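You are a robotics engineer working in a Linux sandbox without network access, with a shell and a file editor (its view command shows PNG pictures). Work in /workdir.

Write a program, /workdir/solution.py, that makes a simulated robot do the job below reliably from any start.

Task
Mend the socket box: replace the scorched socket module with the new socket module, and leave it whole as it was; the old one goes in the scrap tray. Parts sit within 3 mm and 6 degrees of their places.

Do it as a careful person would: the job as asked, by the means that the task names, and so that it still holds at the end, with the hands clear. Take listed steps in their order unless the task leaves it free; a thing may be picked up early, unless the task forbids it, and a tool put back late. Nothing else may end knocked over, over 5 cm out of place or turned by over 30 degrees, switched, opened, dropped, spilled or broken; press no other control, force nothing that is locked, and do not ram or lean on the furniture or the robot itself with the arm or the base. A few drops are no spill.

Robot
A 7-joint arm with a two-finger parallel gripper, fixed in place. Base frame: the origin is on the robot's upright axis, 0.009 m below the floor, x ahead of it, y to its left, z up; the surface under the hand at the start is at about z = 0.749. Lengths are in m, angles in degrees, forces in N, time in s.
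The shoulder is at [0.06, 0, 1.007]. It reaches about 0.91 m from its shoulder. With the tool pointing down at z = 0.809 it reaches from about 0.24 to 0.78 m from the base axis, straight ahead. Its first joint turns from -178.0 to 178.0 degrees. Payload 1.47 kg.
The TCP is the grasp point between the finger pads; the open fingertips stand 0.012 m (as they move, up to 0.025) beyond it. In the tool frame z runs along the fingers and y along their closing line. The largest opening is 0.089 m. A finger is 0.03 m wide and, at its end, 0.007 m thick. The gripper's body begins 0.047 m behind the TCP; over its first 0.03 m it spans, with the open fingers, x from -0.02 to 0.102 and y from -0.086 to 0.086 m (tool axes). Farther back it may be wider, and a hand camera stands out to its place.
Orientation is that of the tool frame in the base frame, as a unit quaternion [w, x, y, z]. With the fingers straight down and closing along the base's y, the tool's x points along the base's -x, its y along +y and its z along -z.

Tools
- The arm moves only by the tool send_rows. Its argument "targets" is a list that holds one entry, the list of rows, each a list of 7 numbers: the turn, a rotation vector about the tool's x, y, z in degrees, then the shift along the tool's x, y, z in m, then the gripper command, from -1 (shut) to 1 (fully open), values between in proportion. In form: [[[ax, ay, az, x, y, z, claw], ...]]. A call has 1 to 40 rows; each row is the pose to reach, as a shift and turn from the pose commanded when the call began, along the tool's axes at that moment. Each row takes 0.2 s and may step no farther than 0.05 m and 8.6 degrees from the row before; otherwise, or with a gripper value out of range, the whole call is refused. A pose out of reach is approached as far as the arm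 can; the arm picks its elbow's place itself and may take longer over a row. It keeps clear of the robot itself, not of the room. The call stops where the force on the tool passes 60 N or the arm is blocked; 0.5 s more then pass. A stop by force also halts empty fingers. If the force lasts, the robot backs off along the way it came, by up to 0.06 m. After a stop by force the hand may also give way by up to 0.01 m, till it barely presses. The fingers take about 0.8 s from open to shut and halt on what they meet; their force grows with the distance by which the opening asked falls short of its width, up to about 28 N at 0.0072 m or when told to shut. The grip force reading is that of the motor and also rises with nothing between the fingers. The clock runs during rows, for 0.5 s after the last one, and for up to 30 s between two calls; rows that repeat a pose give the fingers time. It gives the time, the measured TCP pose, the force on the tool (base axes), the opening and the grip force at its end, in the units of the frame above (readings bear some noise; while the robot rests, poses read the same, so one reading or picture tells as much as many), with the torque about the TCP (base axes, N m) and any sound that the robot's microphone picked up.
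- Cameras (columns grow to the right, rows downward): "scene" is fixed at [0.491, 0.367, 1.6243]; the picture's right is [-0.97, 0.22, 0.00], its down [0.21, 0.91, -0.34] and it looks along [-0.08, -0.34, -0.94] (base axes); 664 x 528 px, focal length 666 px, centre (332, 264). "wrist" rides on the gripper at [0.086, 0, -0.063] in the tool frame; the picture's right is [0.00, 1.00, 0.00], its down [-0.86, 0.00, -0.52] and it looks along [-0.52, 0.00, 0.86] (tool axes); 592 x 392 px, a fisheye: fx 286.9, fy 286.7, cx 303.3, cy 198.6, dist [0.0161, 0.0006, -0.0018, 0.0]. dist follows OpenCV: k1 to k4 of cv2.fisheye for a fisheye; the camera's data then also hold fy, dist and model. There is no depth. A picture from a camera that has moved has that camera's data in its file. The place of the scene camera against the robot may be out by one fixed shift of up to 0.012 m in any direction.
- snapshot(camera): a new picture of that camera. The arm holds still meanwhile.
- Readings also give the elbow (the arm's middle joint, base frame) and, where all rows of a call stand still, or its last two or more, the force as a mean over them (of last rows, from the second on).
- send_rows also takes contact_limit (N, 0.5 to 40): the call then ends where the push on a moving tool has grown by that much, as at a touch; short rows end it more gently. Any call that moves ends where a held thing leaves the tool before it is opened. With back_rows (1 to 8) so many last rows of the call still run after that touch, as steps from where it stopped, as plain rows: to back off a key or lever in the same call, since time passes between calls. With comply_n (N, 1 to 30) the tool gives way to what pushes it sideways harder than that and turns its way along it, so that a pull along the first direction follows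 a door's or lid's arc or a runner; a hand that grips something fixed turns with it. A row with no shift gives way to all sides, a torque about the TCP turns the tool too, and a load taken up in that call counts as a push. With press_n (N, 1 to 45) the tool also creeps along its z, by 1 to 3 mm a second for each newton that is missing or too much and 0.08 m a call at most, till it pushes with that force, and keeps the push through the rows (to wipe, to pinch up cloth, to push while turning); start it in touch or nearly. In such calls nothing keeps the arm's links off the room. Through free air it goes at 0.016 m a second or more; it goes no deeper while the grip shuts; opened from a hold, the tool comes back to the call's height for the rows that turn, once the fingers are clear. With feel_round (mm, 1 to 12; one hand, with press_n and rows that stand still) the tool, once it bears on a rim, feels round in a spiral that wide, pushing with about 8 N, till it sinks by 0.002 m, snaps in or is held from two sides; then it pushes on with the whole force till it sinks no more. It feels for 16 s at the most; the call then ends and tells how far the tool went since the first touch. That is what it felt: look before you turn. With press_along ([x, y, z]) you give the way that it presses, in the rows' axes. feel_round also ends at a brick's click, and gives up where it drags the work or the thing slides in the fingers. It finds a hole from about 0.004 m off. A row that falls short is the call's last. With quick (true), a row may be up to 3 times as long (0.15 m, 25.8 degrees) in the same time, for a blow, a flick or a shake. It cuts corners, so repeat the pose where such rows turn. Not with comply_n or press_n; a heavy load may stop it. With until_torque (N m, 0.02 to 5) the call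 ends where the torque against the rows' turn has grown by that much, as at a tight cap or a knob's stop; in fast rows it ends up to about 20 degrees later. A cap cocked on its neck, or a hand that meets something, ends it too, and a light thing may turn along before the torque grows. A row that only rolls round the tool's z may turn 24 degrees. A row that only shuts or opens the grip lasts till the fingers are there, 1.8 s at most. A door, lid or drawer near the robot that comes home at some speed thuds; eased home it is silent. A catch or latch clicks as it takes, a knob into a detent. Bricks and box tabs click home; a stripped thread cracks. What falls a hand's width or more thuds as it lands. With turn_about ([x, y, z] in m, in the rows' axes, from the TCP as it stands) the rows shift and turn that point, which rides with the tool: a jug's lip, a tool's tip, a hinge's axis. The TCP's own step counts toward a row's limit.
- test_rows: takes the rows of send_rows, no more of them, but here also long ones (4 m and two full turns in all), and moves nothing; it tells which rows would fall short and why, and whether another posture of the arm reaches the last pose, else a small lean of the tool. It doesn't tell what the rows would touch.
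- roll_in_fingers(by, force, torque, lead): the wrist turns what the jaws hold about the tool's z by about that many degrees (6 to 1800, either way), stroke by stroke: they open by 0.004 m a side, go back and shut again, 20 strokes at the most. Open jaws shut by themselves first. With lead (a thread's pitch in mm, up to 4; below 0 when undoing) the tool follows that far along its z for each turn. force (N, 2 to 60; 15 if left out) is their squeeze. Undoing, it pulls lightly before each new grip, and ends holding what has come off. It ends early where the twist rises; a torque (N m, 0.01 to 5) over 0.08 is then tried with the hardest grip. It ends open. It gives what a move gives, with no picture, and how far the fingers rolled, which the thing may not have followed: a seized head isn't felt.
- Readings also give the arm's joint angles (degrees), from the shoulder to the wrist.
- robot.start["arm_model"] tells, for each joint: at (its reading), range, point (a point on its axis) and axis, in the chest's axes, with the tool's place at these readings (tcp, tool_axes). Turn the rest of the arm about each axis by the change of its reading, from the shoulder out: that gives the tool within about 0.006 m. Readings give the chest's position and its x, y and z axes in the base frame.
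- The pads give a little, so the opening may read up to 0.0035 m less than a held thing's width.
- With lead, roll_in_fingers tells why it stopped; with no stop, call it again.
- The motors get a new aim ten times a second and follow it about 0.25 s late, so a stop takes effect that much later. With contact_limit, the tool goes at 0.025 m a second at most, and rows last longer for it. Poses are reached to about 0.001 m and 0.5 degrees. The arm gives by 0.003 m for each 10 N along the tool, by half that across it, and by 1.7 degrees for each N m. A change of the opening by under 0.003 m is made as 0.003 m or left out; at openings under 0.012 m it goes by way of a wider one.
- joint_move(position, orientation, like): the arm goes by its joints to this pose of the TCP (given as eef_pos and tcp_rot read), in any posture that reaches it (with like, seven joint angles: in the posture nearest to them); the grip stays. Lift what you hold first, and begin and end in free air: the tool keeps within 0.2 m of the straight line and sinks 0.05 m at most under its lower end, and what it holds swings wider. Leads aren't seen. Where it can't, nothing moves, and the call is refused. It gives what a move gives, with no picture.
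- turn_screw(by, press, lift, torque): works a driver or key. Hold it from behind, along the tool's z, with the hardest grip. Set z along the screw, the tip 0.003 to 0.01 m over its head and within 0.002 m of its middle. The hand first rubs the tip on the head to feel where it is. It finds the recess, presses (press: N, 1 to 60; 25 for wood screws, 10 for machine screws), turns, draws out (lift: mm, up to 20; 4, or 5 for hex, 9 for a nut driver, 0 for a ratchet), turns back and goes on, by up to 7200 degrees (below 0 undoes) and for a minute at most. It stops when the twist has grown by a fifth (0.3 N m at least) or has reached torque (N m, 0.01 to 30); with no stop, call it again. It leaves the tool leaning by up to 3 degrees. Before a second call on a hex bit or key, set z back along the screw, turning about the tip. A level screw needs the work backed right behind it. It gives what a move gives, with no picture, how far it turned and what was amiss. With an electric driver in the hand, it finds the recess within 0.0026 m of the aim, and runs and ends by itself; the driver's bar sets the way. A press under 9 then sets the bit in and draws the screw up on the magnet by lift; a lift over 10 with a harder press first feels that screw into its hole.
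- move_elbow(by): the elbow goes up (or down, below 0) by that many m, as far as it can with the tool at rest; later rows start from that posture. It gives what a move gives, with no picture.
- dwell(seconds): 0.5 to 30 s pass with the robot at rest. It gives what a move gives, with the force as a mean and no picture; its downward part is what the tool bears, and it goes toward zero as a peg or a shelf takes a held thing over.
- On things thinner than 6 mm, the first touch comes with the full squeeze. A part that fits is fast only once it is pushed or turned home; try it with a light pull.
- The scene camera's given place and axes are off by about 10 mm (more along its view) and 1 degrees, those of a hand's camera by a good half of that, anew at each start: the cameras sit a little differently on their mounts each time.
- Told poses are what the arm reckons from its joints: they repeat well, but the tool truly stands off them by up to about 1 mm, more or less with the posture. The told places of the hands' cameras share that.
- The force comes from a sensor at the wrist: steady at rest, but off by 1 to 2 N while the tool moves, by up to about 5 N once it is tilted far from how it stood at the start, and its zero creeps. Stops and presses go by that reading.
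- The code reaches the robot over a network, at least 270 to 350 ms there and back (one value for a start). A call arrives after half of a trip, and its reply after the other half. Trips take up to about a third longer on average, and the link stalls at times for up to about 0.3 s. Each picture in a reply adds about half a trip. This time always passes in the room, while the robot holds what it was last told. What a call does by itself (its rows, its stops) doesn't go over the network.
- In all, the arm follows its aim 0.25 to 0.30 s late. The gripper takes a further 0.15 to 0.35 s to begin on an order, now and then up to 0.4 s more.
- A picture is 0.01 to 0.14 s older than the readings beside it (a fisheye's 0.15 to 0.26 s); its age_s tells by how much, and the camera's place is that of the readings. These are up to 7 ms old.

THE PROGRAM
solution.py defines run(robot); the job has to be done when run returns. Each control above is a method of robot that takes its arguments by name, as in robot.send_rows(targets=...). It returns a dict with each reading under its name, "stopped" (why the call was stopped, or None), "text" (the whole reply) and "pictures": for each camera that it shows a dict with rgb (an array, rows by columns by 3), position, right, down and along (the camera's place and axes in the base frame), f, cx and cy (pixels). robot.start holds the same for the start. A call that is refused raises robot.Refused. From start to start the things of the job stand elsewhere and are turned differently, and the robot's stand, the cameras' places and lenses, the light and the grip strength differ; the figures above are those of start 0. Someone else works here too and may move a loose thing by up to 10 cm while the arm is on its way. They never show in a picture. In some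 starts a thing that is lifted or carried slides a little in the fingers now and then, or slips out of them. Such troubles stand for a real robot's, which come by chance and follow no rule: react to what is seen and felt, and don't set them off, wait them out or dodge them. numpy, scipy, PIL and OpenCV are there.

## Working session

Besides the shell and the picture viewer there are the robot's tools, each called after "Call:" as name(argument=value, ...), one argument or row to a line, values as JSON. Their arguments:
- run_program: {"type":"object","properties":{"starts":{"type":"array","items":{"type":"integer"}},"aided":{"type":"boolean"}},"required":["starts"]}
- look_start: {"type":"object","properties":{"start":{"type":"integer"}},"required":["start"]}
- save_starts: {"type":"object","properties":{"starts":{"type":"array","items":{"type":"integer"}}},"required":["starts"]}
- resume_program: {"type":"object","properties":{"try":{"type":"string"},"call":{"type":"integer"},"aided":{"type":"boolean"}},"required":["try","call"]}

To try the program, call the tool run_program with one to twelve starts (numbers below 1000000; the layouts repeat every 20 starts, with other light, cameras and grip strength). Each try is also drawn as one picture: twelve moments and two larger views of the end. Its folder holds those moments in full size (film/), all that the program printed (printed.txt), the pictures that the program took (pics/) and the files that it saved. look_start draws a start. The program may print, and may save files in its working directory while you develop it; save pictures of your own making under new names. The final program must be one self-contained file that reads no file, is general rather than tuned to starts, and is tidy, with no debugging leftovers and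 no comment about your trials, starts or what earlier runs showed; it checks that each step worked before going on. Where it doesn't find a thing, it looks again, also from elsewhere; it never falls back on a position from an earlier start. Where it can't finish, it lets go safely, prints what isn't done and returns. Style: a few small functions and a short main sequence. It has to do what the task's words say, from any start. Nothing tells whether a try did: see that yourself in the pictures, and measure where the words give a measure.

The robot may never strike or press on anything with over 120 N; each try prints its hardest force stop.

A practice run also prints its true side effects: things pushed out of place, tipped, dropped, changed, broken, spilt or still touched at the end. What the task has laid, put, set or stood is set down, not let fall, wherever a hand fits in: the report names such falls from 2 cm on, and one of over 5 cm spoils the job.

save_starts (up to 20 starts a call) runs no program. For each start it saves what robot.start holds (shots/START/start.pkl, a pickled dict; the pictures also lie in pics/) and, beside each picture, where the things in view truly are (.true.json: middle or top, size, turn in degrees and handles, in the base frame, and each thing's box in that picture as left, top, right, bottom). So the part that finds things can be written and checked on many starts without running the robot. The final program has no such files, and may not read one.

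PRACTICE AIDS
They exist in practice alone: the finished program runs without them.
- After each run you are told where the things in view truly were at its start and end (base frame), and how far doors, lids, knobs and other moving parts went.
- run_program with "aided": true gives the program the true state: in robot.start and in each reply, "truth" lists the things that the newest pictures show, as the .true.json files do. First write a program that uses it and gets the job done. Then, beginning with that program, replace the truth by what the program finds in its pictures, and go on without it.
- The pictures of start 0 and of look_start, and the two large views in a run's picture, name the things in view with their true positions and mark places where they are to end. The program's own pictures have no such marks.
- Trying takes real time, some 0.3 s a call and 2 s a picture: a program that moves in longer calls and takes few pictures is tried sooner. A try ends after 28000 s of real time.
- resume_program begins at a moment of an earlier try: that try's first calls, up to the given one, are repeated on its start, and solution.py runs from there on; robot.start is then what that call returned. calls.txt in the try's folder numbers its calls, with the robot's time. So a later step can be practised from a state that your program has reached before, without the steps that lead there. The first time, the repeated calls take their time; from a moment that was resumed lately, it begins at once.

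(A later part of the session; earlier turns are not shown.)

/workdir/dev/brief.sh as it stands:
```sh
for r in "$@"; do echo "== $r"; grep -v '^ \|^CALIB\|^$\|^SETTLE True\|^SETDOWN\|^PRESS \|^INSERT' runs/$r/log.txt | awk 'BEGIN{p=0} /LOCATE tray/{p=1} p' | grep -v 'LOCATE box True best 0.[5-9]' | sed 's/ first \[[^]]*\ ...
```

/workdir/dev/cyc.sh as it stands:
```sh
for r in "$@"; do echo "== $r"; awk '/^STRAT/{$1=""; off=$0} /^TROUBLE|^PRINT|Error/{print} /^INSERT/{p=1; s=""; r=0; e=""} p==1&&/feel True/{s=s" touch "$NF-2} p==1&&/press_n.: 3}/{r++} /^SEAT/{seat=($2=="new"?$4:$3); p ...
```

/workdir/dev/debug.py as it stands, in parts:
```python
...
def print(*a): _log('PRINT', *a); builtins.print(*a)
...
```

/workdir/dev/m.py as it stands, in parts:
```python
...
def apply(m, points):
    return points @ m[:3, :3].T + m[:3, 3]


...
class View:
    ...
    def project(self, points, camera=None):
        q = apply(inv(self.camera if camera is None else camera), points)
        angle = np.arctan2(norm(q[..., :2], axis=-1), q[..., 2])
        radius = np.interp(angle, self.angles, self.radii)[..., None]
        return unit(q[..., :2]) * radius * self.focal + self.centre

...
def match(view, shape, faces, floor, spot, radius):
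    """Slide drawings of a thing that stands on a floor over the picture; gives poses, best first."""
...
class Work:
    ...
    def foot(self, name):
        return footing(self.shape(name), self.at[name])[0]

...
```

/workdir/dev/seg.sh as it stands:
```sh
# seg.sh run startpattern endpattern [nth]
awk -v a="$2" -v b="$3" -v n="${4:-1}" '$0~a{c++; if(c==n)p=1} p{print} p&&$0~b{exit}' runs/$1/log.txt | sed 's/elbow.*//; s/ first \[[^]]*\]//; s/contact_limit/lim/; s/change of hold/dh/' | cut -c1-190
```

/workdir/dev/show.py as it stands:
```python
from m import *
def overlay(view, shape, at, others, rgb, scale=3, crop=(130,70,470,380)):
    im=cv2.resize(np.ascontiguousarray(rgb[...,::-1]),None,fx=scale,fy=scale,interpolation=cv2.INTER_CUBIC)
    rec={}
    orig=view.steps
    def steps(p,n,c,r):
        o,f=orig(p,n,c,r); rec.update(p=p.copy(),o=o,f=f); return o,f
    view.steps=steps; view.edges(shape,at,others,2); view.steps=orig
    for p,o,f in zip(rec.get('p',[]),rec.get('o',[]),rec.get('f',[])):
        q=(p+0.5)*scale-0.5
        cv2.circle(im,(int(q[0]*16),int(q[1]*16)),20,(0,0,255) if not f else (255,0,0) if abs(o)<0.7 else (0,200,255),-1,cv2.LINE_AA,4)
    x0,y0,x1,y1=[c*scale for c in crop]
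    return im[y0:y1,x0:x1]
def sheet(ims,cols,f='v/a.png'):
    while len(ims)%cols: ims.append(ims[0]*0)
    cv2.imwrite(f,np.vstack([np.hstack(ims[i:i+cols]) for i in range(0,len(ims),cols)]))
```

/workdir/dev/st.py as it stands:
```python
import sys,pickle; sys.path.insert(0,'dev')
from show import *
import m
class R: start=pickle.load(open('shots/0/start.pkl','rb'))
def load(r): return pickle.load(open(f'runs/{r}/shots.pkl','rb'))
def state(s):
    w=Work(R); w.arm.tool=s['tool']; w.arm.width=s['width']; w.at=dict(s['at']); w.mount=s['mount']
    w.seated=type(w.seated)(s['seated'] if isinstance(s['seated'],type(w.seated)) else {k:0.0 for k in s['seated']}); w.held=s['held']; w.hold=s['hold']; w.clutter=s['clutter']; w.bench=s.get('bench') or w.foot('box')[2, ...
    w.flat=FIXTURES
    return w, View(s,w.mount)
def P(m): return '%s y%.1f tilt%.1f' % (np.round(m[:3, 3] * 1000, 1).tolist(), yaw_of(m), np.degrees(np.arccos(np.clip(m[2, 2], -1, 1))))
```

Call:
run_program(
  starts=[20,21,22,23,24,25,26,27,28,29,30,31],
  aided=true,
)

```text
start 20: the program ran to its end; ended at 316 s after 194 calls; force stops 0; side effects: none; picture: runs/039_start20/film.png
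truly, at the start (base frame, m): switch module middle [0.568, 0.113, 0.825], turned -84.0 degrees; new socket module middle [0.455, -0.028, 0.762], turned 104.0 degrees; lamp module middle [0.573, 0.061, 0.825], turned -84.0 degrees; cover frame middle [0.571, 0.087, 0.831], turned -84.0 degrees; scorched socket module middle [0.571, 0.087, 0.825], turned -84.0 degrees; mod scrap top [0.55, 0.299, 0.753], turned -84.0 degrees; rubber damper middle [0.55, -0.163, 0.754], turned 96.0 degrees; rubber damper middle [0.555, -0.213, 0.754], turned 96.0 degrees; rubber damper middle [0.609, -0.157, 0.754], turned 96.0 degrees; rubber damper middle [0.614, -0.207, 0.754], turned 96.0 degrees; socket block middle [0.571, 0.087, 0.786], turned -84.0 degrees; square fan middle [0.609, -0.311, 0.762], turned -81.0 degrees
truly, at the end (base frame, m): switch module middle [0.568, 0.113, 0.825], turned -85.0 degrees; new socket module middle [0.571, 0.087, 0.825], turned -85.0 degrees; lamp module middle [0.573, 0.06, 0.825], turned -85.0 degrees; cover frame middle [0.571, 0.087, 0.831], turned -85.0 degrees; scorched socket module middle [0.55, 0.299, 0.768], turned -84.0 degrees; mod scrap top [0.551, 0.299, 0.753], turned -84.0 degrees; socket block middle [0.571, 0.087, 0.786], turned -85.0 degrees; scrap tray middle [0.551, 0.299, 0.762], turned -84.0 degrees; rubber damper middle [0.609, -0.157, 0.754], turned 96.0 degrees; rubber damper middle [0.55, -0.163, 0.754], turned 96.0 degrees; rubber damper middle [0.614, -0.207, 0.754], turned 96.0 degrees; rubber damper middle [0.555, -0.213, 0.754], turned 96.0 degrees
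Setback: the new module is not where it was.
Setback: the new module is not where it was.
The socket box is mended.

start 21: the program ran to its end; ended at 301 s after 197 calls; force stops 0; side effects: none; picture: runs/039_start21/film.png
truly, at the start (base frame, m): switch module middle [0.47, 0.509, 0.819], turned -47.0 degrees; new socket module middle [0.443, 0.276, 0.755], turned 12.0 degrees; lamp module middle [0.507, 0.471, 0.819], turned -47.0 degrees; cover frame middle [0.489, 0.49, 0.824], turned -47.0 degrees; scorched socket module middle [0.489, 0.49, 0.819], turned -47.0 degrees; mod scrap top [0.343, 0.645, 0.747], turned -47.0 degrees
truly, at the end (base frame, m): switch module middle [0.471, 0.509, 0.819], turned -47.0 degrees; new socket module middle [0.489, 0.49, 0.818], turned -47.0 degrees; lamp module middle [0.507, 0.471, 0.819], turned -47.0 degrees; cover frame middle [0.489, 0.49, 0.824], turned -46.0 degrees; scorched socket module middle [0.342, 0.645, 0.762], turned -47.0 degrees; mod scrap top [0.343, 0.645, 0.747], turned -47.0 degrees; socket block middle [0.489, 0.49, 0.78], turned -47.0 degrees; scrap tray middle [0.343, 0.645, 0.755], turned -47.0 degrees; rubber damper middle [0.669, 0.32, 0.748], turned 133.0 degrees; rubber damper middle [0.625, 0.279, 0.748], turned 133.0 degrees; rubber damper middle [0.703, 0.284, 0.748], turned 133.0 degrees; rubber damper middle [0.659, 0.243, 0.748], turned 133.0 degrees
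The socket box is mended.

start 22: the program ran to its end; ended at 474 s after 338 calls; force stops 0; side effects: none; picture: runs/039_start22/film.png
truly, at the start (base frame, m): switch module middle [0.521, -0.073, 0.813], turned -90.0 degrees; new socket module middle [0.637, -0.259, 0.75], turned 69.0 degrees; lamp module middle [0.521, -0.126, 0.813], turned -90.0 degrees; cover frame middle [0.521, -0.1, 0.819], turned -90.0 degrees; scorched socket module middle [0.521, -0.1, 0.813], turned -90.0 degrees; mod scrap top [0.521, 0.113, 0.741], turned -90.0 degrees; scrap tray middle [0.521, 0.113, 0.75], turned -90.0 degrees; socket block middle [0.521, -0.1, 0.774], turned -90.0 degrees
truly, at the end (base frame, m): switch module middle [0.521, -0.074, 0.813], turned -90.0 degrees; new socket module middle [0.521, -0.1, 0.813], turned -90.0 degrees; lamp module middle [0.521, -0.127, 0.813], turned -90.0 degrees; cover frame middle [0.521, -0.1, 0.819], turned -90.0 degrees; scorched socket module middle [0.521, 0.114, 0.756], turned -90.0 degrees; mod scrap top [0.521, 0.114, 0.741], turned -90.0 degrees; socket block middle [0.521, -0.1, 0.774], turned -90.0 degrees; scrap tray middle [0.521, 0.114, 0.75], turned -90.0 degrees; rubber damper middle [0.536, -0.347, 0.742], turned 90.0 degrees; rubber damper middle [0.476, -0.347, 0.742], turned 90.0 degrees; rubber damper middle [0.536, -0.397, 0.742], turned 90.0 degrees; rubber damper middle [0.476, -0.397, 0.742], turned 90.0 degrees
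Setback: a part slipped in the fingers.
Setback: a part slipped in the fingers.
The socket box is mended.

start 23: the program ran to its end; ended at 354 s after 248 calls; force stops 1, the hardest at 99 N; side effects: none; picture: runs/039_start23/film.png
truly, at the start (base frame, m): switch module middle [0.532, 0.01, 0.814], turned -95.0 degrees; new socket module middle [0.4, -0.148, 0.751], turned -86.0 degrees; lamp module middle [0.527, -0.043, 0.814], turned -95.0 degrees; cover frame middle [0.53, -0.017, 0.82], turned -95.0 degrees; scorched socket module middle [0.53, -0.017, 0.814], turned -95.0 degrees; mod scrap top [0.547, 0.196, 0.742], turned -95.0 degrees; socket block middle [0.53, -0.017, 0.775], turned -95.0 degrees; scrap tray middle [0.547, 0.196, 0.751], turned -95.0 degrees; rubber damper middle [0.464, -0.259, 0.743], turned 85.0 degrees; rubber damper middle [0.524, -0.264, 0.743], turned 85.0 degrees
truly, at the end (base frame, m): switch module middle [0.531, 0.01, 0.814], turned -95.0 degrees; new socket module middle [0.529, -0.016, 0.814], turned -95.0 degrees; lamp module middle [0.527, -0.043, 0.814], turned -95.0 degrees; cover frame middle [0.529, -0.016, 0.82], turned -95.0 degrees; scorched socket module middle [0.548, 0.195, 0.757], turned -95.0 degrees; mod scrap top [0.547, 0.196, 0.742], turned -95.0 degrees; socket block middle [0.529, -0.016, 0.775], turned -95.0 degrees; scrap tray middle [0.547, 0.196, 0.751], turned -95.0 degrees; rubber damper middle [0.524, -0.264, 0.743], turned 85.0 degrees; rubber damper middle [0.464, -0.259, 0.743], turned 85.0 degrees; rubber damper middle [0.52, -0.314, 0.743], turned 85.0 degrees; rubber damper middle [0.46, -0.309, 0.743], turned 85.0 degrees
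Setback: the new module is not where it was.
The socket box is mended.

start 24: the program ran to its end; ended at 366 s after 243 calls; force stops 0; side effects: none; picture: runs/039_start24/film.png
truly, at the start (base frame, m): switch module middle [0.593, -0.025, 0.814], turned -89.0 degrees; new socket module middle [0.467, -0.185, 0.751], turned -59.0 degrees; lamp module middle [0.594, -0.078, 0.814], turned -89.0 degrees; cover frame middle [0.594, -0.051, 0.82], turned -89.0 degrees; scorched socket module middle [0.594, -0.051, 0.814], turned -89.0 degrees; mod scrap top [0.59, 0.162, 0.742], turned -89.0 degrees; socket block middle [0.594, -0.051, 0.775], turned -89.0 degrees; scrap tray middle [0.59, 0.162, 0.751], turned -89.0 degrees; rubber damper middle [0.554, -0.299, 0.743], turned 91.0 degrees; rubber damper middle [0.614, -0.298, 0.743], turned 91.0 degrees; rubber damper middle [0.555, -0.349, 0.743], turned 91.0 degrees
truly, at the end (base frame, m): switch module middle [0.592, -0.025, 0.814], turned -89.0 degrees; new socket module middle [0.593, -0.052, 0.814], turned -88.0 degrees; lamp module middle [0.593, -0.078, 0.814], turned -89.0 degrees; cover frame middle [0.593, -0.052, 0.82], turned -89.0 degrees; scorched socket module middle [0.59, 0.162, 0.757], turned -90.0 degrees; mod scrap top [0.59, 0.162, 0.742], turned -89.0 degrees; socket block middle [0.593, -0.052, 0.775], turned -89.0 degrees; scrap tray middle [0.59, 0.162, 0.751], turned -89.0 degrees; rubber damper middle [0.614, -0.298, 0.743], turned 91.0 degrees; rubber damper middle [0.554, -0.299, 0.743], turned 91.0 degrees; rubber damper middle [0.615, -0.348, 0.743], turned 91.0 degrees; rubber damper middle [0.555, -0.349, 0.743], turned 91.0 degrees;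 square fan middle [0.602, -0.451, 0.751], turned -86.0 degrees
Setback: a part slipped in the fingers.
The socket box is mended.

start 25: the program ran to its end; ended at 337 s after 225 calls; force stops 1, the hardest at 62 N; side effects: none; picture: runs/039_start25/film.png
truly, at the start (base frame, m): switch module middle [0.516, 0.333, 0.808], turned -55.0 degrees; new socket module middle [0.42, 0.2, 0.744], turned 149.0 degrees; lamp module middle [0.547, 0.29, 0.808], turned -55.0 degrees; cover frame middle [0.531, 0.312, 0.813], turned -55.0 degrees; scorched socket module middle [0.531, 0.312, 0.808], turned -55.0 degrees; mod scrap top [0.409, 0.486, 0.736], turned -55.0 degrees; scrap tray middle [0.409, 0.486, 0.744], turned -55.0 degrees
truly, at the end (base frame, m): switch module middle [0.516, 0.333, 0.808], turned -55.0 degrees; new socket module middle [0.531, 0.312, 0.807], turned -55.0 degrees; lamp module middle [0.547, 0.29, 0.808], turned -55.0 degrees; cover frame middle [0.531, 0.312, 0.813], turned -55.0 degrees; scorched socket module middle [0.409, 0.486, 0.751], turned -55.0 degrees; mod scrap top [0.409, 0.486, 0.736], turned -55.0 degrees; socket block middle [0.531, 0.312, 0.769], turned -55.0 degrees; scrap tray middle [0.409, 0.486, 0.744], turned -55.0 degrees; rubber damper middle [0.686, 0.119, 0.737], turned 125.0 degrees; rubber damper middle [0.637, 0.084, 0.737], turned 125.0 degrees; rubber damper middle [0.715, 0.078, 0.737], turned 125.0 degrees; rubber damper middle [0.666, 0.043, 0.737], turned 125.0 degrees
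Setback: the new module is not where it was.
The socket box is mended.

start 26: the program ran to its end; ended at 346 s after 230 calls; force stops 0; side effects: none; picture: runs/039_start26/film.png
truly, at the start (base frame, m): switch module middle [0.639, 0.281, 0.819], turned -40.0 degrees; new socket module middle [0.528, 0.095, 0.756], turned -103.0 degrees; lamp module middle [0.68, 0.247, 0.819], turned -40.0 degrees; cover frame middle [0.66, 0.264, 0.825], turned -40.0 degrees; scorched socket module middle [0.66, 0.264, 0.819], turned -40.0 degrees; mod scrap top [0.497, 0.401, 0.747], turned -40.0 degrees; socket block middle [0.66, 0.264, 0.78], turned -40.0 degrees
truly, at the end (base frame, m): switch module middle [0.639, 0.28, 0.819], turned -40.0 degrees; new socket module middle [0.659, 0.263, 0.819], turned -40.0 degrees; lamp module middle [0.679, 0.246, 0.819], turned -40.0 degrees; cover frame middle [0.659, 0.263, 0.825], turned -41.0 degrees; scorched socket module middle [0.497, 0.401, 0.763], turned -40.0 degrees; mod scrap top [0.498, 0.402, 0.747], turned -40.0 degrees; socket block middle [0.659, 0.263, 0.78], turned -40.0 degrees; scrap tray middle [0.498, 0.402, 0.756], turned -40.0 degrees; rubber damper middle [0.858, 0.116, 0.748], turned 140.0 degrees; rubber damper middle [0.819, 0.07, 0.748], turned 140.0 degrees; rubber damper middle [0.896, 0.083, 0.748], turned 140.0 degrees; rubber damper middle [0.857, 0.038, 0.748], turned 140.0 degrees
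Setback: a part slipped in the fingers.
The socket box is mended.

start 27: the program ran to its end; ended at 290 s after 203 calls; force stops 0; side effects: none; picture: runs/039_start27/film.png
truly, at the start (base frame, m): switch module middle [0.563, -0.084, 0.819], turned -89.0 degrees; new socket module middle [0.31, -0.17, 0.755], turned 88.0 degrees; lamp module middle [0.564, -0.137, 0.819], turned -89.0 degrees; cover frame middle [0.564, -0.111, 0.824], turned -89.0 degrees; scorched socket module middle [0.564, -0.111, 0.819], turned -89.0 degrees; mod scrap top [0.561, 0.102, 0.747], turned -89.0 degrees; socket block middle [0.564, -0.111, 0.78], turned -89.0 degrees; scrap tray middle [0.561, 0.102, 0.755], turned -89.0 degrees; rubber damper middle [0.521, -0.358, 0.748], turned 91.0 degrees; rubber damper middle [0.581, -0.357, 0.748], turned 91.0 degrees; rubber damper middle [0.522, -0.408, 0.748], turned 91.0 degrees; rubber damper middle [0.582, -0.407, 0.748], turned 91.0 degrees
truly, at the end (base frame, m): switch module middle [0.562, -0.085, 0.819], turned -89.0 degrees; new socket module middle [0.563, -0.111, 0.818], turned -89.0 degrees; lamp module middle [0.563, -0.138, 0.819], turned -89.0 degrees; cover frame middle [0.563, -0.111, 0.824], turned -89.0 degrees; scorched socket module middle [0.562, 0.103, 0.762], turned -90.0 degrees; mod scrap top [0.562, 0.102, 0.747], turned -89.0 degrees; socket block middle [0.563, -0.111, 0.78], turned -89.0 degrees; scrap tray middle [0.562, 0.102, 0.755], turned -89.0 degrees; rubber damper middle [0.581, -0.357, 0.748], turned 91.0 degrees; rubber damper middle [0.521, -0.358, 0.748], turned 91.0 degrees; rubber damper middle [0.582, -0.407, 0.748], turned 91.0 degrees; rubber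 damper middle [0.522, -0.408, 0.748], turned 91.0 degrees; square fan middle [0.568, -0.511, 0.755], turned -86.0 degrees
The socket box is mended.

start 28: the program ran to its end; ended at 498 s after 300 calls; force stops 0; side effects: none; picture: runs/039_start28/film.png
truly, at the start (base frame, m): switch module middle [0.361, 0.511, 0.825], turned -40.0 degrees; new socket module middle [0.601, 0.446, 0.762], turned -136.0 degrees; lamp module middle [0.402, 0.477, 0.825], turned -40.0 degrees; cover frame middle [0.381, 0.494, 0.831], turned -40.0 degrees; scorched socket module middle [0.381, 0.494, 0.825], turned -40.0 degrees; mod scrap top [0.218, 0.631, 0.753], turned -40.0 degrees; scrap tray middle [0.218, 0.631, 0.762], turned -40.0 degrees
truly, at the end (base frame, m): switch module middle [0.362, 0.511, 0.825], turned -40.0 degrees; new socket module middle [0.382, 0.494, 0.825], turned -40.0 degrees; lamp module middle [0.402, 0.477, 0.825], turned -40.0 degrees; cover frame middle [0.382, 0.494, 0.831], turned -40.0 degrees; scorched socket module middle [0.219, 0.631, 0.769], turned -39.0 degrees; mod scrap top [0.218, 0.631, 0.753], turned -40.0 degrees; socket block middle [0.382, 0.494, 0.786], turned -40.0 degrees; scrap tray middle [0.218, 0.631, 0.762], turned -40.0 degrees; rubber damper middle [0.58, 0.346, 0.754], turned 140.0 degrees; rubber damper middle [0.542, 0.3, 0.754], turned 140.0 degrees; rubber damper middle [0.618, 0.314, 0.754], turned 140.0 degrees; rubber damper middle [0.58, 0.268, 0.754], turned 140.0 degrees
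Setback: the new module is not where it was.
Setback: the frame is not where it was.
Setback: the fingers met something beside the frame.
The socket box is mended.

start 29: the program ran to its end; ended at 483 s after 326 calls; force stops 0; side effects: none; picture: runs/039_start29/film.png
truly, at the start (base frame, m): switch module middle [0.587, -0.096, 0.819], turned -94.0 degrees; new socket module middle [0.747, -0.275, 0.755], turned 160.0 degrees; lamp module middle [0.583, -0.149, 0.819], turned -94.0 degrees; cover frame middle [0.585, -0.123, 0.824], turned -94.0 degrees; scorched socket module middle [0.585, -0.123, 0.819], turned -94.0 degrees; mod scrap top [0.601, 0.089, 0.747], turned -94.0 degrees; rubber damper middle [0.522, -0.366, 0.748], turned 86.0 degrees; rubber damper middle [0.519, -0.416, 0.748], turned 86.0 degrees; rubber damper middle [0.582, -0.37, 0.748], turned 86.0 degrees; rubber damper middle [0.578, -0.42, 0.748], turned 86.0 degrees; socket block middle [0.585, -0.123, 0.78], turned -94.0 degrees; square fan middle [0.556, -0.522, 0.755], turned -91.0 degrees
truly, at the end (base frame, m): switch module middle [0.587, -0.097, 0.819], turned -95.0 degrees; new socket module middle [0.585, -0.124, 0.819], turned -94.0 degrees; lamp module middle [0.583, -0.15, 0.819], turned -95.0 degrees; cover frame middle [0.585, -0.124, 0.824], turned -94.0 degrees; scorched socket module middle [0.601, 0.089, 0.762], turned -95.0 degrees; mod scrap top [0.602, 0.09, 0.747], turned -94.0 degrees; socket block middle [0.585, -0.124, 0.78], turned -95.0 degrees; scrap tray middle [0.602, 0.09, 0.755], turned -94.0 degrees; rubber damper middle [0.582, -0.37, 0.748], turned 86.0 degrees; rubber damper middle [0.522, -0.366, 0.748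], turned 86.0 degrees; rubber damper middle [0.578, -0.42, 0.748], turned 86.0 degrees; rubber damper middle [0.519, -0.416, 0.748], turned 86.0 degrees; square fan middle [0.556, -0.522, 0.755], turned -91.0 degrees
Setback: a part slipped in the fingers.
Setback: a part slipped in the fingers.
Setback: the new module is not where it was.
The socket box is mended.

start 30: the program ran to its end; ended at 362 s after 233 calls; force stops 0; side effects: none; picture: runs/039_start30/film.png
truly, at the start (base frame, m): switch module middle [0.589, 0.043, 0.813], turned -81.0 degrees; new socket module middle [0.483, -0.07, 0.749], turned 161.0 degrees; lamp module middle [0.597, -0.01, 0.813], turned -81.0 degrees; cover frame middle [0.593, 0.016, 0.818], turned -81.0 degrees; scorched socket module middle [0.593, 0.016, 0.813], turned -81.0 degrees; mod scrap top [0.561, 0.227, 0.741], turned -81.0 degrees; rubber damper middle [0.593, -0.284, 0.742], turned 99.0 degrees; rubber damper middle [0.586, -0.235, 0.742], turned 99.0 degrees; rubber damper middle [0.653, -0.275, 0.742], turned 99.0 degrees; rubber damper middle [0.645, -0.225, 0.742], turned 99.0 degrees; square fan middle [0.653, -0.379, 0.749], turned -78.0 degrees; socket block middle [0.593, 0.016, 0.774], turned -81.0 degrees
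truly, at the end (base frame, m): switch module middle [0.589, 0.042, 0.813], turned -81.0 degrees; new socket module middle [0.593, 0.016, 0.812], turned -81.0 degrees; lamp module middle [0.597, -0.01, 0.813], turned -81.0 degrees; cover frame middle [0.593, 0.016, 0.818], turned -81.0 degrees; scorched socket module middle [0.561, 0.227, 0.756], turned -81.0 degrees; mod scrap top [0.561, 0.227, 0.741], turned -81.0 degrees; socket block middle [0.593, 0.016, 0.774], turned -81.0 degrees; scrap tray middle [0.561, 0.227, 0.749], turned -81.0 degrees; rubber damper middle [0.645, -0.225, 0.742], turned 99.0 degrees; rubber damper middle [0.586, -0.235, 0.742], turned 99.0 degrees; rubber damper middle [0.653, -0.275, 0.742], turned 99.0 degrees; rubber damper middle [0.593, -0.284, 0.742], turned 99.0 degrees
Setback: the new module is not where it was.
The socket box is mended.

start 31: the program ran to its end; ended at 357 s after 232 calls; force stops 0; side effects: none; picture: runs/039_start31/film.png
truly, at the start (base frame, m): switch module middle [0.542, 0.423, 0.822], turned -54.0 degrees; new socket module middle [0.503, 0.282, 0.758], turned -90.0 degrees; lamp module middle [0.573, 0.38, 0.822], turned -54.0 degrees; cover frame middle [0.558, 0.402, 0.827], turned -54.0 degrees; scorched socket module middle [0.558, 0.402, 0.822], turned -54.0 degrees; mod scrap top [0.432, 0.574, 0.75], turned -54.0 degrees; scrap tray middle [0.432, 0.574, 0.758], turned -54.0 degrees
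truly, at the end (base frame, m): switch module middle [0.543, 0.423, 0.822], turned -54.0 degrees; new socket module middle [0.486, 0.225, 0.758], turned -54.0 degrees; lamp module middle [0.574, 0.38, 0.822], turned -54.0 degrees; cover frame middle [0.384, 0.302, 0.753], turned -54.0 degrees; scorched socket module middle [0.431, 0.575, 0.765], turned -55.0 degrees; mod scrap top [0.433, 0.575, 0.75], turned -54.0 degrees; socket block middle [0.558, 0.401, 0.783], turned -54.0 degrees; rubber damper middle [0.666, 0.176, 0.751], turned 126.0 degrees; rubber damper middle [0.696, 0.135, 0.751], turned 126.0 degrees; rubber damper middle [0.715, 0.211, 0.751], turned 126.0 degrees; rubber damper middle [0.744, 0.17, 0.751], turned 126.0 degrees; square fan middle [0.793, 0.078, 0.758], turned -51.0 degrees; scrap tray middle [0.433, 0.575, 0.758], turned -54.0 degrees
Setback: a part slipped in the fingers.
Stopped: the new module could not be taken to the box. Not done: fit the new module; put the cover frame back.
```

```bash
cd /workdir && sh dev/brief.sh 039_start31 039_start22 | grep -v SIGHT; sh dev/seg.sh 039_start23 "^PRESS new" "^PRESSED" | tail -14
```

```text
== 039_start31
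LOCATE tray 0.71 of 2 [432.4, 574.9, 744.0] y-53.1 tilt0.2
LOCATE new False best 0.37 of 56 
LOCATE new 0.80 of 3 [502.9, 279.8, 757.7] y-89.6 tilt89.9
PICK frame cost 4.3 lean -0 turn 87 w 0.060 -> bench [-20.0, -200.0, -74.2] y0.0 tilt0.0
PICK old cost 1.0 lean 35 turn 267 w 0.048 -> tray [-213.2, -0.1, -58.5] y0.0 tilt0.1
LOCATE tray 0.64 of 1 [431.6, 574.3, 745.3] y-54.3 tilt0.1
LOCATE old 0.64 of 1 [431.1, 574.6, 762.4] y-55.4 tilt0.1
PICK new cost 50.8 lean 30 turn 147 w 0.031 -> bench [100.0, -166.7, -61.4] y-90.0 tilt90.0
LOCATE new 0.73 of 1 [502.5, 280.1, 757.1] y-89.9 tilt90.0
PICK new cost 47.8 lean -0 turn 189 w 0.048 -> bench [101.7, -165.0, -61.4] y-0.0 tilt90.1
LOCATE new 0.60 of 1 [482.3, 222.5, 757.2] y-144.0 tilt89.8
PICK new cost 46.7 lean -0 turn 278 w 0.048 -> bench [101.7, -165.0, -61.4] y-0.0 tilt90.1
LOCATE new 0.64 of 1 [485.5, 222.4, 757.2] y-54.2 tilt90.1
PICK new cost 46.7 lean -0 turn 278 w 0.048 -> bench [101.7, -165.0, -61.4] y-0.0 tilt90.1
LOCATE new 0.62 of 1 [485.3, 222.0, 757.2] y-53.8 tilt90.1
PICK new cost 46.7 lean -0 turn 278 w 0.048 -> bench [101.7, -165.0, -61.4] y-0.0 tilt90.1
LOCATE new 0.68 of 1 [485.4, 222.3, 756.8] y-54.0 tilt90.1
PICK new cost 46.7 lean -0 turn 278 w 0.048 -> bench [101.7, -165.0, -61.4] y-0.0 tilt90.1
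LOCATE new 0.68 of 1 [485.2, 221.5, 757.5] y-54.1 tilt90.1
PRINT Setback: a part slipped in the fingers.
LOCATE new 0.82 of 2 [486.5, 224.0, 757.4] y-55.4 tilt90.1
PICK new cost 46.7 lean -0 turn 277 w 0.048 -> bench [101.7, -164.9, -61.4] y-0.0 tilt90.1
LOCATE new 0.71 of 1 [486.6, 224.1, 756.9] y-55.4 tilt90.1
PICK new cost 46.7 lean -0 turn 278 w 0.048 -> bench [101.7, -164.9, -61.4] y-0.0 tilt90.1
LOCATE new 0.66 of 1 [486.8, 222.5, 757.2] y-54.1 tilt90.1
PICK new cost 46.7 lean -0 turn 278 w 0.048 -> bench [101.7, -164.9, -61.4] y-0.0 tilt90.1
LOCATE new 0.67 of 1 [486.2, 222.8, 757.1] y-53.9 tilt90.0
PRINT Stopped: the new could not be taken to the box. Not done: fit the new module; put the cover frame back.
CPU 25
0
== 039_start22
LOCATE tray 0.73 of 2 [520.8, 113.6, 735.9] y-89.4 tilt0.2
LOCATE new 0.89 of 4 [636.8, -257.0, 750.1] y68.2 tilt90.0
PICK frame cost 4.7 lean 0 turn 102 w 0.060 -> bench [-220.0, -165.0, -74.2] y-0.0 tilt0.0
PICK old cost 0.3 lean 35 turn 102 w 0.048 -> tray [-213.8, -0.2, -58.0] y-0.0 tilt0.0
LOCATE tray 0.58 of 4 [520.3, 112.3, 737.1] y-90.0 tilt0.1
LOCATE old 0.62 of 7 [520.3, 113.0, 753.6] y-90.3 tilt0.1
PICK new cost 47.0 lean 30 turn 273 w 0.048 -> bench [58.3, -165.0, -61.4] y180.0 tilt90.1
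LOCATE new 0.73 of 1 [636.6, -257.6, 749.0] y68.2 tilt89.9
PICK new cost 28.8 lean 55 turn 301 w 0.048 -> bench [60.0, -165.0, -60.7] y180.0 tilt0.1
LOCATE new 0.72 of 1 [354.2, -158.1, 749.0] y89.9 tilt90.1
PRINT Setback: a part slipped in the fingers.
LOCATE new 0.80 of 2 [355.8, -159.9, 750.2] y88.6 tilt90.0
PICK new cost 28.7 lean 55 turn 300 w 0.048 -> bench [60.0, -165.0, -60.7] y-180.0 tilt0.1
LOCATE new 0.76 of 1 [356.0, -159.6, 749.1] y88.5 tilt90.2
PICK new cost 2.7 lean 35 turn 299 w 0.048 -> box [0.0, 0.0, 0.0] y0.0 tilt0.0
LOCATE new 0.87 of 1 [356.5, -160.4, 750.9] y89.4 tilt0.0
PRINT Setback: a part slipped in the fingers.
LOCATE new 0.77 of 8 [398.4, -120.1, 749.6] y91.3 tilt90.2
PICK new cost 48.4 lean 15 turn 201 w 0.031 -> bench [60.0, -163.2, -61.5] y-90.0 tilt89.9
LOCATE new 0.73 of 1 [397.8, -120.5, 749.2] y90.6 tilt90.1
PICK new cost 47.0 lean -0 turn 208 w 0.048 -> bench [58.3, -165.0, -61.4] y0.0 tilt90.0
LOCATE new 0.67 of 1 [357.7, -160.8, 748.1] y179.8 tilt89.9
PICK new cost 28.6 lean 55 turn 301 w 0.048 -> bench [60.0, -165.0, -60.7] y0.0 tilt0.1
LOCATE new 0.70 of 1 [357.0, -157.8, 748.6] y-90.0 tilt90.2
PICK new cost 1.5 lean 35 turn 299 w 0.048 -> box [0.0, 0.0, 0.0] y-0.0 tilt0.0
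LOCATE new 0.89 of 1 [356.2, -159.1, 750.4] y-90.2 tilt0.0
SEAT new 3.9 thud
PRESSED new None 0.3
PICK frame cost 3.0 lean -0 turn 68 w 0.060 -> box [-0.0, 0.0, 0.0] y-0.0 tilt0.0
LOCATE frame 0.77 of 1 [356.6, 121.2, 737.0] y-90.2 tilt0.2
SEAT frame 1.4 
PRESSED frame None 0.7
PRINT The socket box is mended.
CPU 27
0
  #202 shot 17
LOCATE box True best 0.54 of 5 [529.0, -15.5, 812.0] y-95.0 tilt0.1
  #203 t289 {'lim': 4.0} [0.5285, -0.0151, 0.8814] F [-0.2, -0.4, 0.0] M [0.05, -0.02, 0.01] w 0.0 g 19.7   
    feel False [-0.5, 0.45, 0.18]
  #204 t292 {'lim': 4.0} [0.529, -0.0157, 0.8594] F [-1.0, -0.2, 1.3] M [0.03, -0.02, 0.0] w 0.0 g 20.7 stopped in row 10: touch  
    feel True [-0.05, -0.15, 9.18]
  #205 t294 {'press_n': 10} [0.5292, -0.0155, 0.8593] F [-1.7, -0.5, 10.2] M [0.07, 0.01, 0.0] w 0.0 g 20.5   
  #206 t296 {'press_n': 16} [0.5295, -0.0149, 0.8588] F [-3.1, 0.7, 17.0] M [0.1, 0.09, -0.01] w 0.0 g 19.1   
  #207 t298 {'press_n': 22} [0.5295, -0.0144, 0.8585] F [-2.8, 0.4, 22.8] M [0.02, 0.07, -0.01] w 0.0 g 19.0   
  #208 t300 {'press_n': 28} [0.5296, -0.0144, 0.8576] F [-2.6, -0.3, 28.7] M [0.01, 0.04, 0.0] w 0.0 g 18.5   
  #209 t302 {'press_n': 33} [0.5294, -0.0143, 0.8573] F [-1.6, -0.6, 32.6] M [0.0, 0.06, 0.0] w 0.0 g 19.0   
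  #210 t304 {'press_n': 37} [0.5295, -0.0151, 0.8538] F [0.0, -0.1, 0.0] M [0.01, 0.0, 0.0] w 0.0 g 20.2 stopped in row 3: LIMIT at 99 N (the readings are from after the stop) [('heard', 'sn
  #212 t305  [0.5283, -0.0152, 0.893] F [0.0, -0.4, 0.0] M [0.05, -0.01, 0.0] w 0.0 g 20.8   
PRESSED new module None 0.6
```

```bash
cd /workdir && cat > dev/lim.py <<'E'
import glob,re,collections
for d in sorted(glob.glob('runs/0*/log.txt')):
    L=open(d).read().split('\n'); ph=''; out=[]; last=0
    for l in L:
        if re.match('PICK|INSERT|PRESS ',l): ph=l
        f=re.search(r"press_n': ([\d.]+)",l)
        if ph.startswith('PRESS new') and f:
            if 'snap' in l:
                k=re.search(r'LIMIT at (\d+)',l); out.append('%s:%s'%(f.group(1),k.group(1) if k else '-'))
    if any(float(o.split(':')[0])>=28 for o in out): print(d[5:-8],*out)
E
python3 dev/lim.py; cat > dev/t18.py <<'E'
from st import *
ims=[]
for a in sys.argv[1:]:
    S=load(a); L=open(f'runs/{a}/log.txt').read().split('\n'); import re
    i=[k for k,l in enumerate(L) if l.startswith('LOCATE tray True')][0]; k=int(re.search(r'shot (\d+)',L[i-1]).group(1))
    w,v=state(S[k]); im=np.ascontiguousarray(S[k]['rgb'][...,::-1])
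    for p in v.project(S[-1]['clutter']): cv2.circle(im,(int(p[0]),int(p[1])),1,(0,0,255),-1)
    for x,y in product(np.arange(-0.22,0.23,0.04),(-0.165,-0.2)):
        p=v.project(apply(w.foot('box'),np.array([x,y,0]))); cv2.circle(im,(int(p[0]),int(p[1])),2,(255,0,0),-1)
    ims.append(im)
sheet(ims,2)
E
OMP_NUM_THREADS=1 python3 dev/t18.py 039_start31 039_start22 039_start28 039_start29
```

```text
015_start4 32:-
017_start0 40:-
018_start11 40:-
018_start2 40:-
018_start9 40:-
020_start1 40:-
020_start3 32:-
022_start1 32:-
022_start12 32:-
023_start1 40:-
026_start1 45:- 45:- 45:- 45:- 45:93
030_start0 33:- 33:- 39:- 36:- 39:- 39:- 36:60 39:- 39:66 36:80 39:64 39:- 33:60 39:73 39:- 39:- 33:60 36:60 42:- 36:- 39:63
030_start11 36:66 36:- 36:- 36:- 36:76 36:60 36:- 36:60 36:- 36:- 36:- 36:- 36:72 36:-
030_start2 39:- 39:- 36:- 39:74 39:- 39:- 36:94 39:- 36:- 33:64 33:- 36:71 36:81 39:- 36:- 36:- 39:- 36:- 39:- 39:- 36:80
030_start9 36:- 36:- 36:- 36:- 36:66 36:60 36:75 36:66 36:- 36:- 36:- 33:- 33:- 36:61 33:-
033_start11 33:- 37:- 37:- 37:60 37:68 37:- 37:60 37:60 33:60 37:- 37:60
035_start11 37:- 37:82 37:- 37:- 37:- 37:- 37:- 37:- 37:60 37:- 37:69
035_start13 33:- 33:- 33:63 33:- 33:- 33:69 33:83 33:- 33:- 33:- 33:-
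035_start14 28:- 28:- 28:- 28:- 28:- 28:- 28:60 28:60 28:60 28:- 28:60
035_start9 33:- 37:- 37:- 33:- 37:- 37:- 33:76 33:- 33:- 37:60 33:-
038_start17 37:60
039_start22 28:-
039_start23 37:99
039_start25 37:62
039_start26 28:-
```

View /workdir/v/a.png

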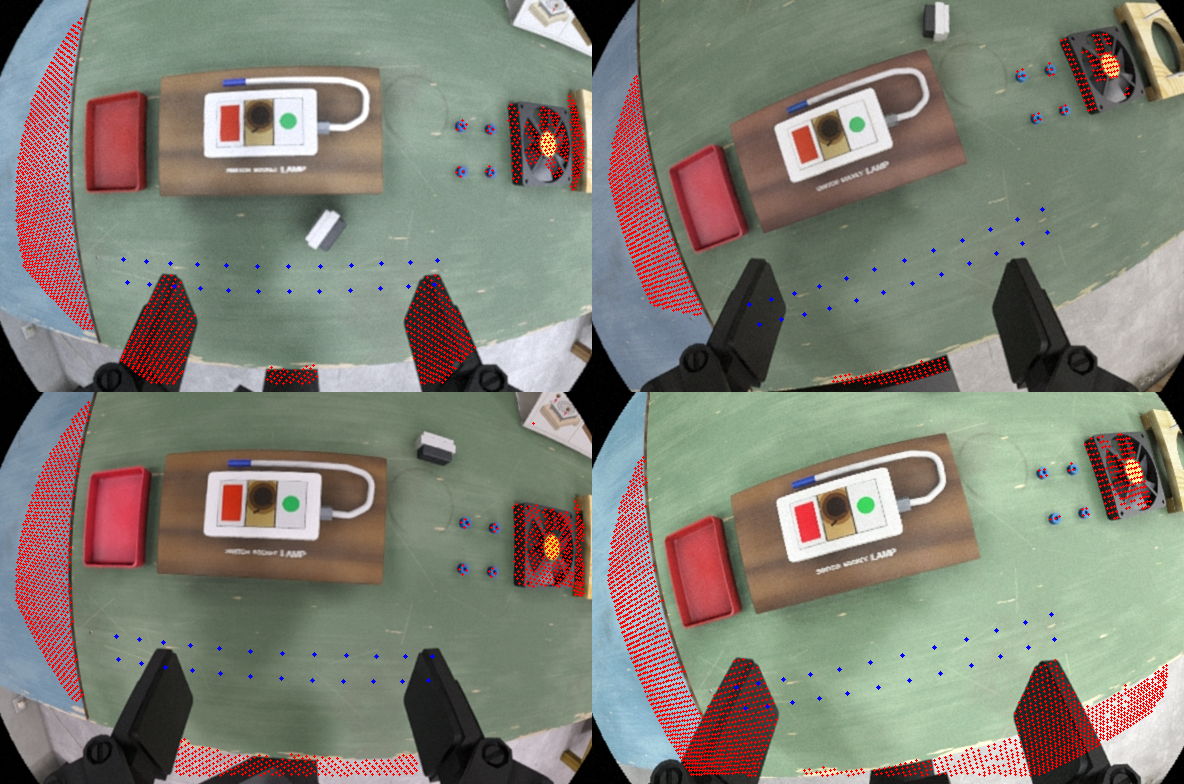

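```bash
cd /workdir && sh dev/brief.sh 039_start28 039_start29 039_start20 | grep -v "SIGHT\|LOCATE tray\|LOCATE old" | cut -c1-130; for s in $(seq 20 30); do sh dev/cyc.sh 039_start$s; done | grep -v "PRINT\|==" | cut -c1-75 | paste - -
```

```text
== 039_start28
LOCATE new 0.90 of 4 [600.8, 447.9, 761.8] y45.3 tilt89.9
PICK frame cost 2.4 lean 0 turn 264 w 0.060 -> bench [-180.0, -165.0, -74.2] y0.0 tilt0.1
PICK old cost 0.3 lean 35 turn 264 w 0.048 -> tray [-214.1, -0.8, -58.1] y-0.0 tilt0.2
PICK new cost 44.2 lean 15 turn 186 w 0.048 -> bench [21.7, -165.0, -61.4] y180.0 tilt90.2
LOCATE new 0.80 of 1 [599.7, 444.9, 761.5] y44.6 tilt90.0
PICK new cost 26.3 lean 55 turn 81 w 0.048 -> bench [20.0, -165.0, -60.7] y180.0 tilt0.2
LOCATE new 0.85 of 1 [291.9, 354.1, 761.5] y140.8 tilt90.4
PICK new cost 1.2 lean 35 turn 83 w 0.048 -> box [0.0, 0.0, 0.0] y-0.0 tilt0.0
LOCATE new 0.85 of 1 [291.5, 354.6, 762.3] y140.7 tilt0.1
PRINT Setback: the new is not where it was.
PICK new cost 0.0 lean 35 turn 83 w 0.048 -> box [0.0, 0.0, 0.0] y-0.0 tilt0.0
LOCATE new 0.88 of 3 [291.5, 354.3, 762.6] y-39.3 tilt0.0
SEAT new 3.5 
PRESSED new None 0.2
PICK frame cost 0.5 lean 0 turn 240 w 0.060 -> box [0.0, 0.0, 0.0] y-0.0 tilt0.0
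LOCATE frame False best 0.10 of 14 
LOCATE frame False best 0.14 of 26 
LOCATE frame False best 0.18 of 24 
LOCATE frame False best 0.19 of 26 
LOCATE frame False best 0.08 of 6 
LOCATE frame False best 0.18 of 28 
LOCATE frame False best 0.22 of 28 
LOCATE frame False best 0.17 of 12 
LOCATE frame False best 0.14 of 26 
LOCATE frame False best 0.19 of 24 
LOCATE frame False best 0.17 of 26 
LOCATE frame False best 0.08 of 6 
LOCATE frame False best 0.18 of 28 
LOCATE frame False best 0.21 of 26 
LOCATE frame False best 0.18 of 12 
LOCATE frame False best 0.14 of 26 
LOCATE frame 0.83 of 11 [142.7, 539.9, 749.0] y-40.6 tilt0.1
PRINT Setback: the frame is not where it was.
PICK frame cost 8.8 lean 0 turn 58 w 0.060 -> box [0.0, 0.0, 0.0] y-0.0 tilt0.0
LOCATE frame 0.82 of 1 [144.6, 543.4, 749.6] y-40.6 tilt0.1
PRINT Setback: the fingers met something beside the frame.
PICK frame cost 28.4 lean 0 turn 57 w 0.009 -> bench [-220.0, -200.0, -74.2] y-0.0 tilt0.0
LOCATE frame 0.80 of 1 [144.3, 543.6, 749.4] y-40.6 tilt0.0
PICK frame cost 0.2 lean 0 turn 54 w 0.060 -> box [0.0, 0.0, 0.0] y-0.0 tilt0.0
LOCATE frame 0.79 of 1 [84.2, 478.4, 749.6] y-38.4 tilt0.1
SEAT frame 0.6 
PRESSED frame None 0.6
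PRINT The socket box is mended.
CPU 84
0
== 039_start29
LOCATE new False best 0.29 of 38 
LOCATE new False best 0.50 of 48 
LOCATE new 0.94 of 4 [744.5, -275.3, 755.4] y-19.5 tilt89.9
PICK frame cost 3.5 lean -0 turn 99 w 0.060 -> bench [-60.0, -165.0, -74.2] y0.0 tilt0.0
PICK old cost 0.2 lean 35 turn 98 w 0.048 -> tray [-212.4, -0.9, -58.0] y0.0 tilt0.2
PICK new cost 45.2 lean 15 turn 182 w 0.048 -> bench [98.2, -165.0, -61.5] y0.0 tilt90.0
LOCATE new 0.81 of 1 [744.5, -274.4, 754.7] y-19.9 tilt90.2
PICK new cost 28.3 lean 55 turn 299 w 0.048 -> bench [100.0, -165.0, -60.7] y-180.0 tilt0.1
LOCATE new 0.85 of 1 [411.9, -209.5, 755.1] y-94.1 tilt89.9
PRINT Setback: a part slipped in the fingers.
LOCATE new 0.89 of 8 [397.3, -215.6, 754.7] y-175.1 tilt89.9
PICK new cost 44.2 lean -0 turn 218 w 0.048 -> bench [98.3, -165.0, -61.4] y-0.0 tilt90.0
LOCATE new 0.68 of 1 [396.5, -216.4, 753.8] y-175.6 tilt90.0
PICK new cost 27.4 lean 55 turn 298 w 0.048 -> bench [100.0, -165.0, -60.7] y180.0 tilt0.1
LOCATE new 0.85 of 1 [412.8, -206.9, 755.1] y-95.0 tilt89.9
PRINT Setback: a part slipped in the fingers.
LOCATE new 0.77 of 8 [406.4, -254.7, 754.2] y-64.7 tilt89.9
PICK new cost 44.4 lean 0 turn 152 w 0.048 -> bench [98.2, -165.0, -61.5] y-0.0 tilt89.8
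LOCATE new 0.78 of 1 [406.5, -253.5, 755.0] y-65.0 tilt90.3
PICK new cost 28.3 lean 55 turn 299 w 0.048 -> bench [99.9, -165.0, -60.7] y180.0 tilt0.3
LOCATE new 0.84 of 1 [413.0, -210.3, 754.9] y-94.7 tilt89.9
PICK new cost 1.1 lean 35 turn 116 w 0.048 -> box [-0.0, 0.0, 0.0] y0.0 tilt0.0
LOCATE new 0.86 of 1 [413.6, -210.7, 755.7] y85.3 tilt0.2
PRINT Setback: the new is not where it was.
PICK new cost 0.1 lean 35 turn 116 w 0.048 -> box [-0.0, 0.0, 0.0] y0.0 tilt0.0
LOCATE new 0.88 of 3 [414.0, -210.5, 755.7] y-94.8 tilt0.3
SEAT new 3.3 
PRESSED new None 0.4
PICK frame cost 0.5 lean 0 turn 273 w 0.060 -> box [-0.0, -0.0, 0.0] y-0.0 tilt0.0
LOCATE frame 0.64 of 1 [424.3, -50.8, 743.0] y-94.5 tilt0.0
SEAT frame 1.5 
PRESSED frame None 0.6
PRINT The socket box is mended.
CPU 37
0
== 039_start20
LOCATE new 0.73 of 3 [454.9, -26.4, 762.2] y-76.1 tilt89.9
PICK frame cost 2.5 lean 0 turn 266 w 0.060 -> bench [-180.0, -165.0, -74.2] y0.0 tilt0.0
PICK old cost 0.3 lean 35 turn 267 w 0.048 -> tray [-213.8, -0.4, -58.0] y0.0 tilt0.1
PICK new cost 45.5 lean -0 turn 198 w 0.031 -> bench [20.0, -166.7, -61.4] y90.0 tilt90.0
LOCATE new 0.80 of 16 [387.8, -31.1, 761.4] y-73.2 tilt90.1
PRINT Setback: the new is not where it was.
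PICK new cost 27.6 lean 55 turn 295 w 0.048 -> bench [20.0, -165.0, -60.7] y-0.0 tilt0.1
LOCATE new 0.75 of 6 [378.8, -31.2, 761.1] y-73.1 tilt90.1
PICK new cost 0.4 lean 35 turn 268 w 0.048 -> box [0.0, 0.0, 0.0] y0.0 tilt0.0
LOCATE new 0.85 of 1 [409.9, 51.9, 762.6] y-84.0 tilt0.2
PRINT Setback: the new is not where it was.
PICK new cost 1.6 lean 35 turn 268 w 0.048 -> box [0.0, 0.0, 0.0] y0.0 tilt0.0
LOCATE new 0.86 of 3 [409.8, 51.9, 762.3] y95.5 tilt0.0
SEAT new 3.8 
PRESSED new None 0.6
PICK frame cost 0.5 lean -0 turn 239 w 0.060 -> box [0.0, 0.0, 0.0] y0.0 tilt0.0
LOCATE frame 0.68 of 1 [388.1, 249.3, 749.3] y-84.4 tilt0.1
SEAT frame 0.1 snap
PRESSED frame None 0.4
PRINT The socket box is mended.
CPU 30
0
  touch 8.89 rubs 0 seat 3.8 top 5.72 snap 22 end 0.6 [570.7, 86.7, 823.0] 	  touch 0.06 rubs 0 seat 0.1 top 0.42 snap  end 0.4 [570.5, 86.8, 823.4] y-
  touch 7.69 rubs 0 seat 3.5 top 6.12 snap 22 end 0.5 [487.8, 489.8, 816.4]	  touch 0.61 rubs 0 seat 0.6 top 0.45 snap  end 0.5 [488.2, 489.6, 817.0] y
  touch 9.14 rubs 0 seat 3.9 top 5.79 snap 28 end 0.3 [520.6, -100.5, 811.1	  touch 5.13 rubs 7 seat 1.4 top 0.74 snap  end 0.7 [520.4, -100.8, 811.2] 
  touch 11.31 rubs 1 seat 4.1 top 6.18 snap 37 LIMIT at 99 end 0.6 [529.0, 	  touch -0.01 rubs 0 seat 0.0 top 0.56 snap  end 0.6 [529.1, -15.5, 812.1] 
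  touch 6.65 rubs 0 seat 2.9 top 5.44 snap 16 end 0.5 [592.4, -51.8, 812.3]	  touch 4.59 rubs 1 seat 2.5 top 2.25 snap 16 end 1.0 [592.6, -51.9, 811.8]
  touch 10.21 rubs 0 seat 3.8 top 5.77 snap 37 LIMIT at 62 end 0.6 [530.2, 	  touch 5.15 rubs 2 seat 1.1 top 1.41 snap 16 end 0.1 [530.7, 311.8, 805.9]
  touch 8.93 rubs 0 seat 3.5 top 6.05 snap 28 end 0.7 [658.4, 263.7, 817.4]	  touch 1.3 rubs 0 seat 1.3 top 1.39 snap  end 1.4 [658.1, 264.0, 817.5] y-
  touch 9.45 rubs 0 seat 4.4 top 5.74 snap 22 end 0.3 [562.4, -111.0, 816.3	  touch 1.01 rubs 0 seat 1.0 top 1.47 snap 22 end 0.5 [562.6, -111.2, 816.8
  touch 10.26 rubs 0 seat 3.5 top 5.53 snap 16 end 0.2 [381.6, 493.6, 823.4	  touch 0.57 rubs 0 seat 0.6 top 0.57 snap  end 0.6 [381.9, 493.8, 823.6] y
  touch 6.25 rubs 0 seat 3.3 top 4.96 snap 16 end 0.4 [584.5, -123.6, 816.5	  touch 5.19 rubs 7 seat 1.5 top 1.59 snap 28 end 0.6 [584.5, -123.6, 816.7
  touch 7.33 rubs 0 seat 3.0 top 5.57 snap 16 end 0.2 [593.0, 15.7, 810.9] 	  touch 5.24 rubs 7 seat 1.7 top 1.73 snap 22 end 0.2 [592.5, 15.6, 810.8] 
```

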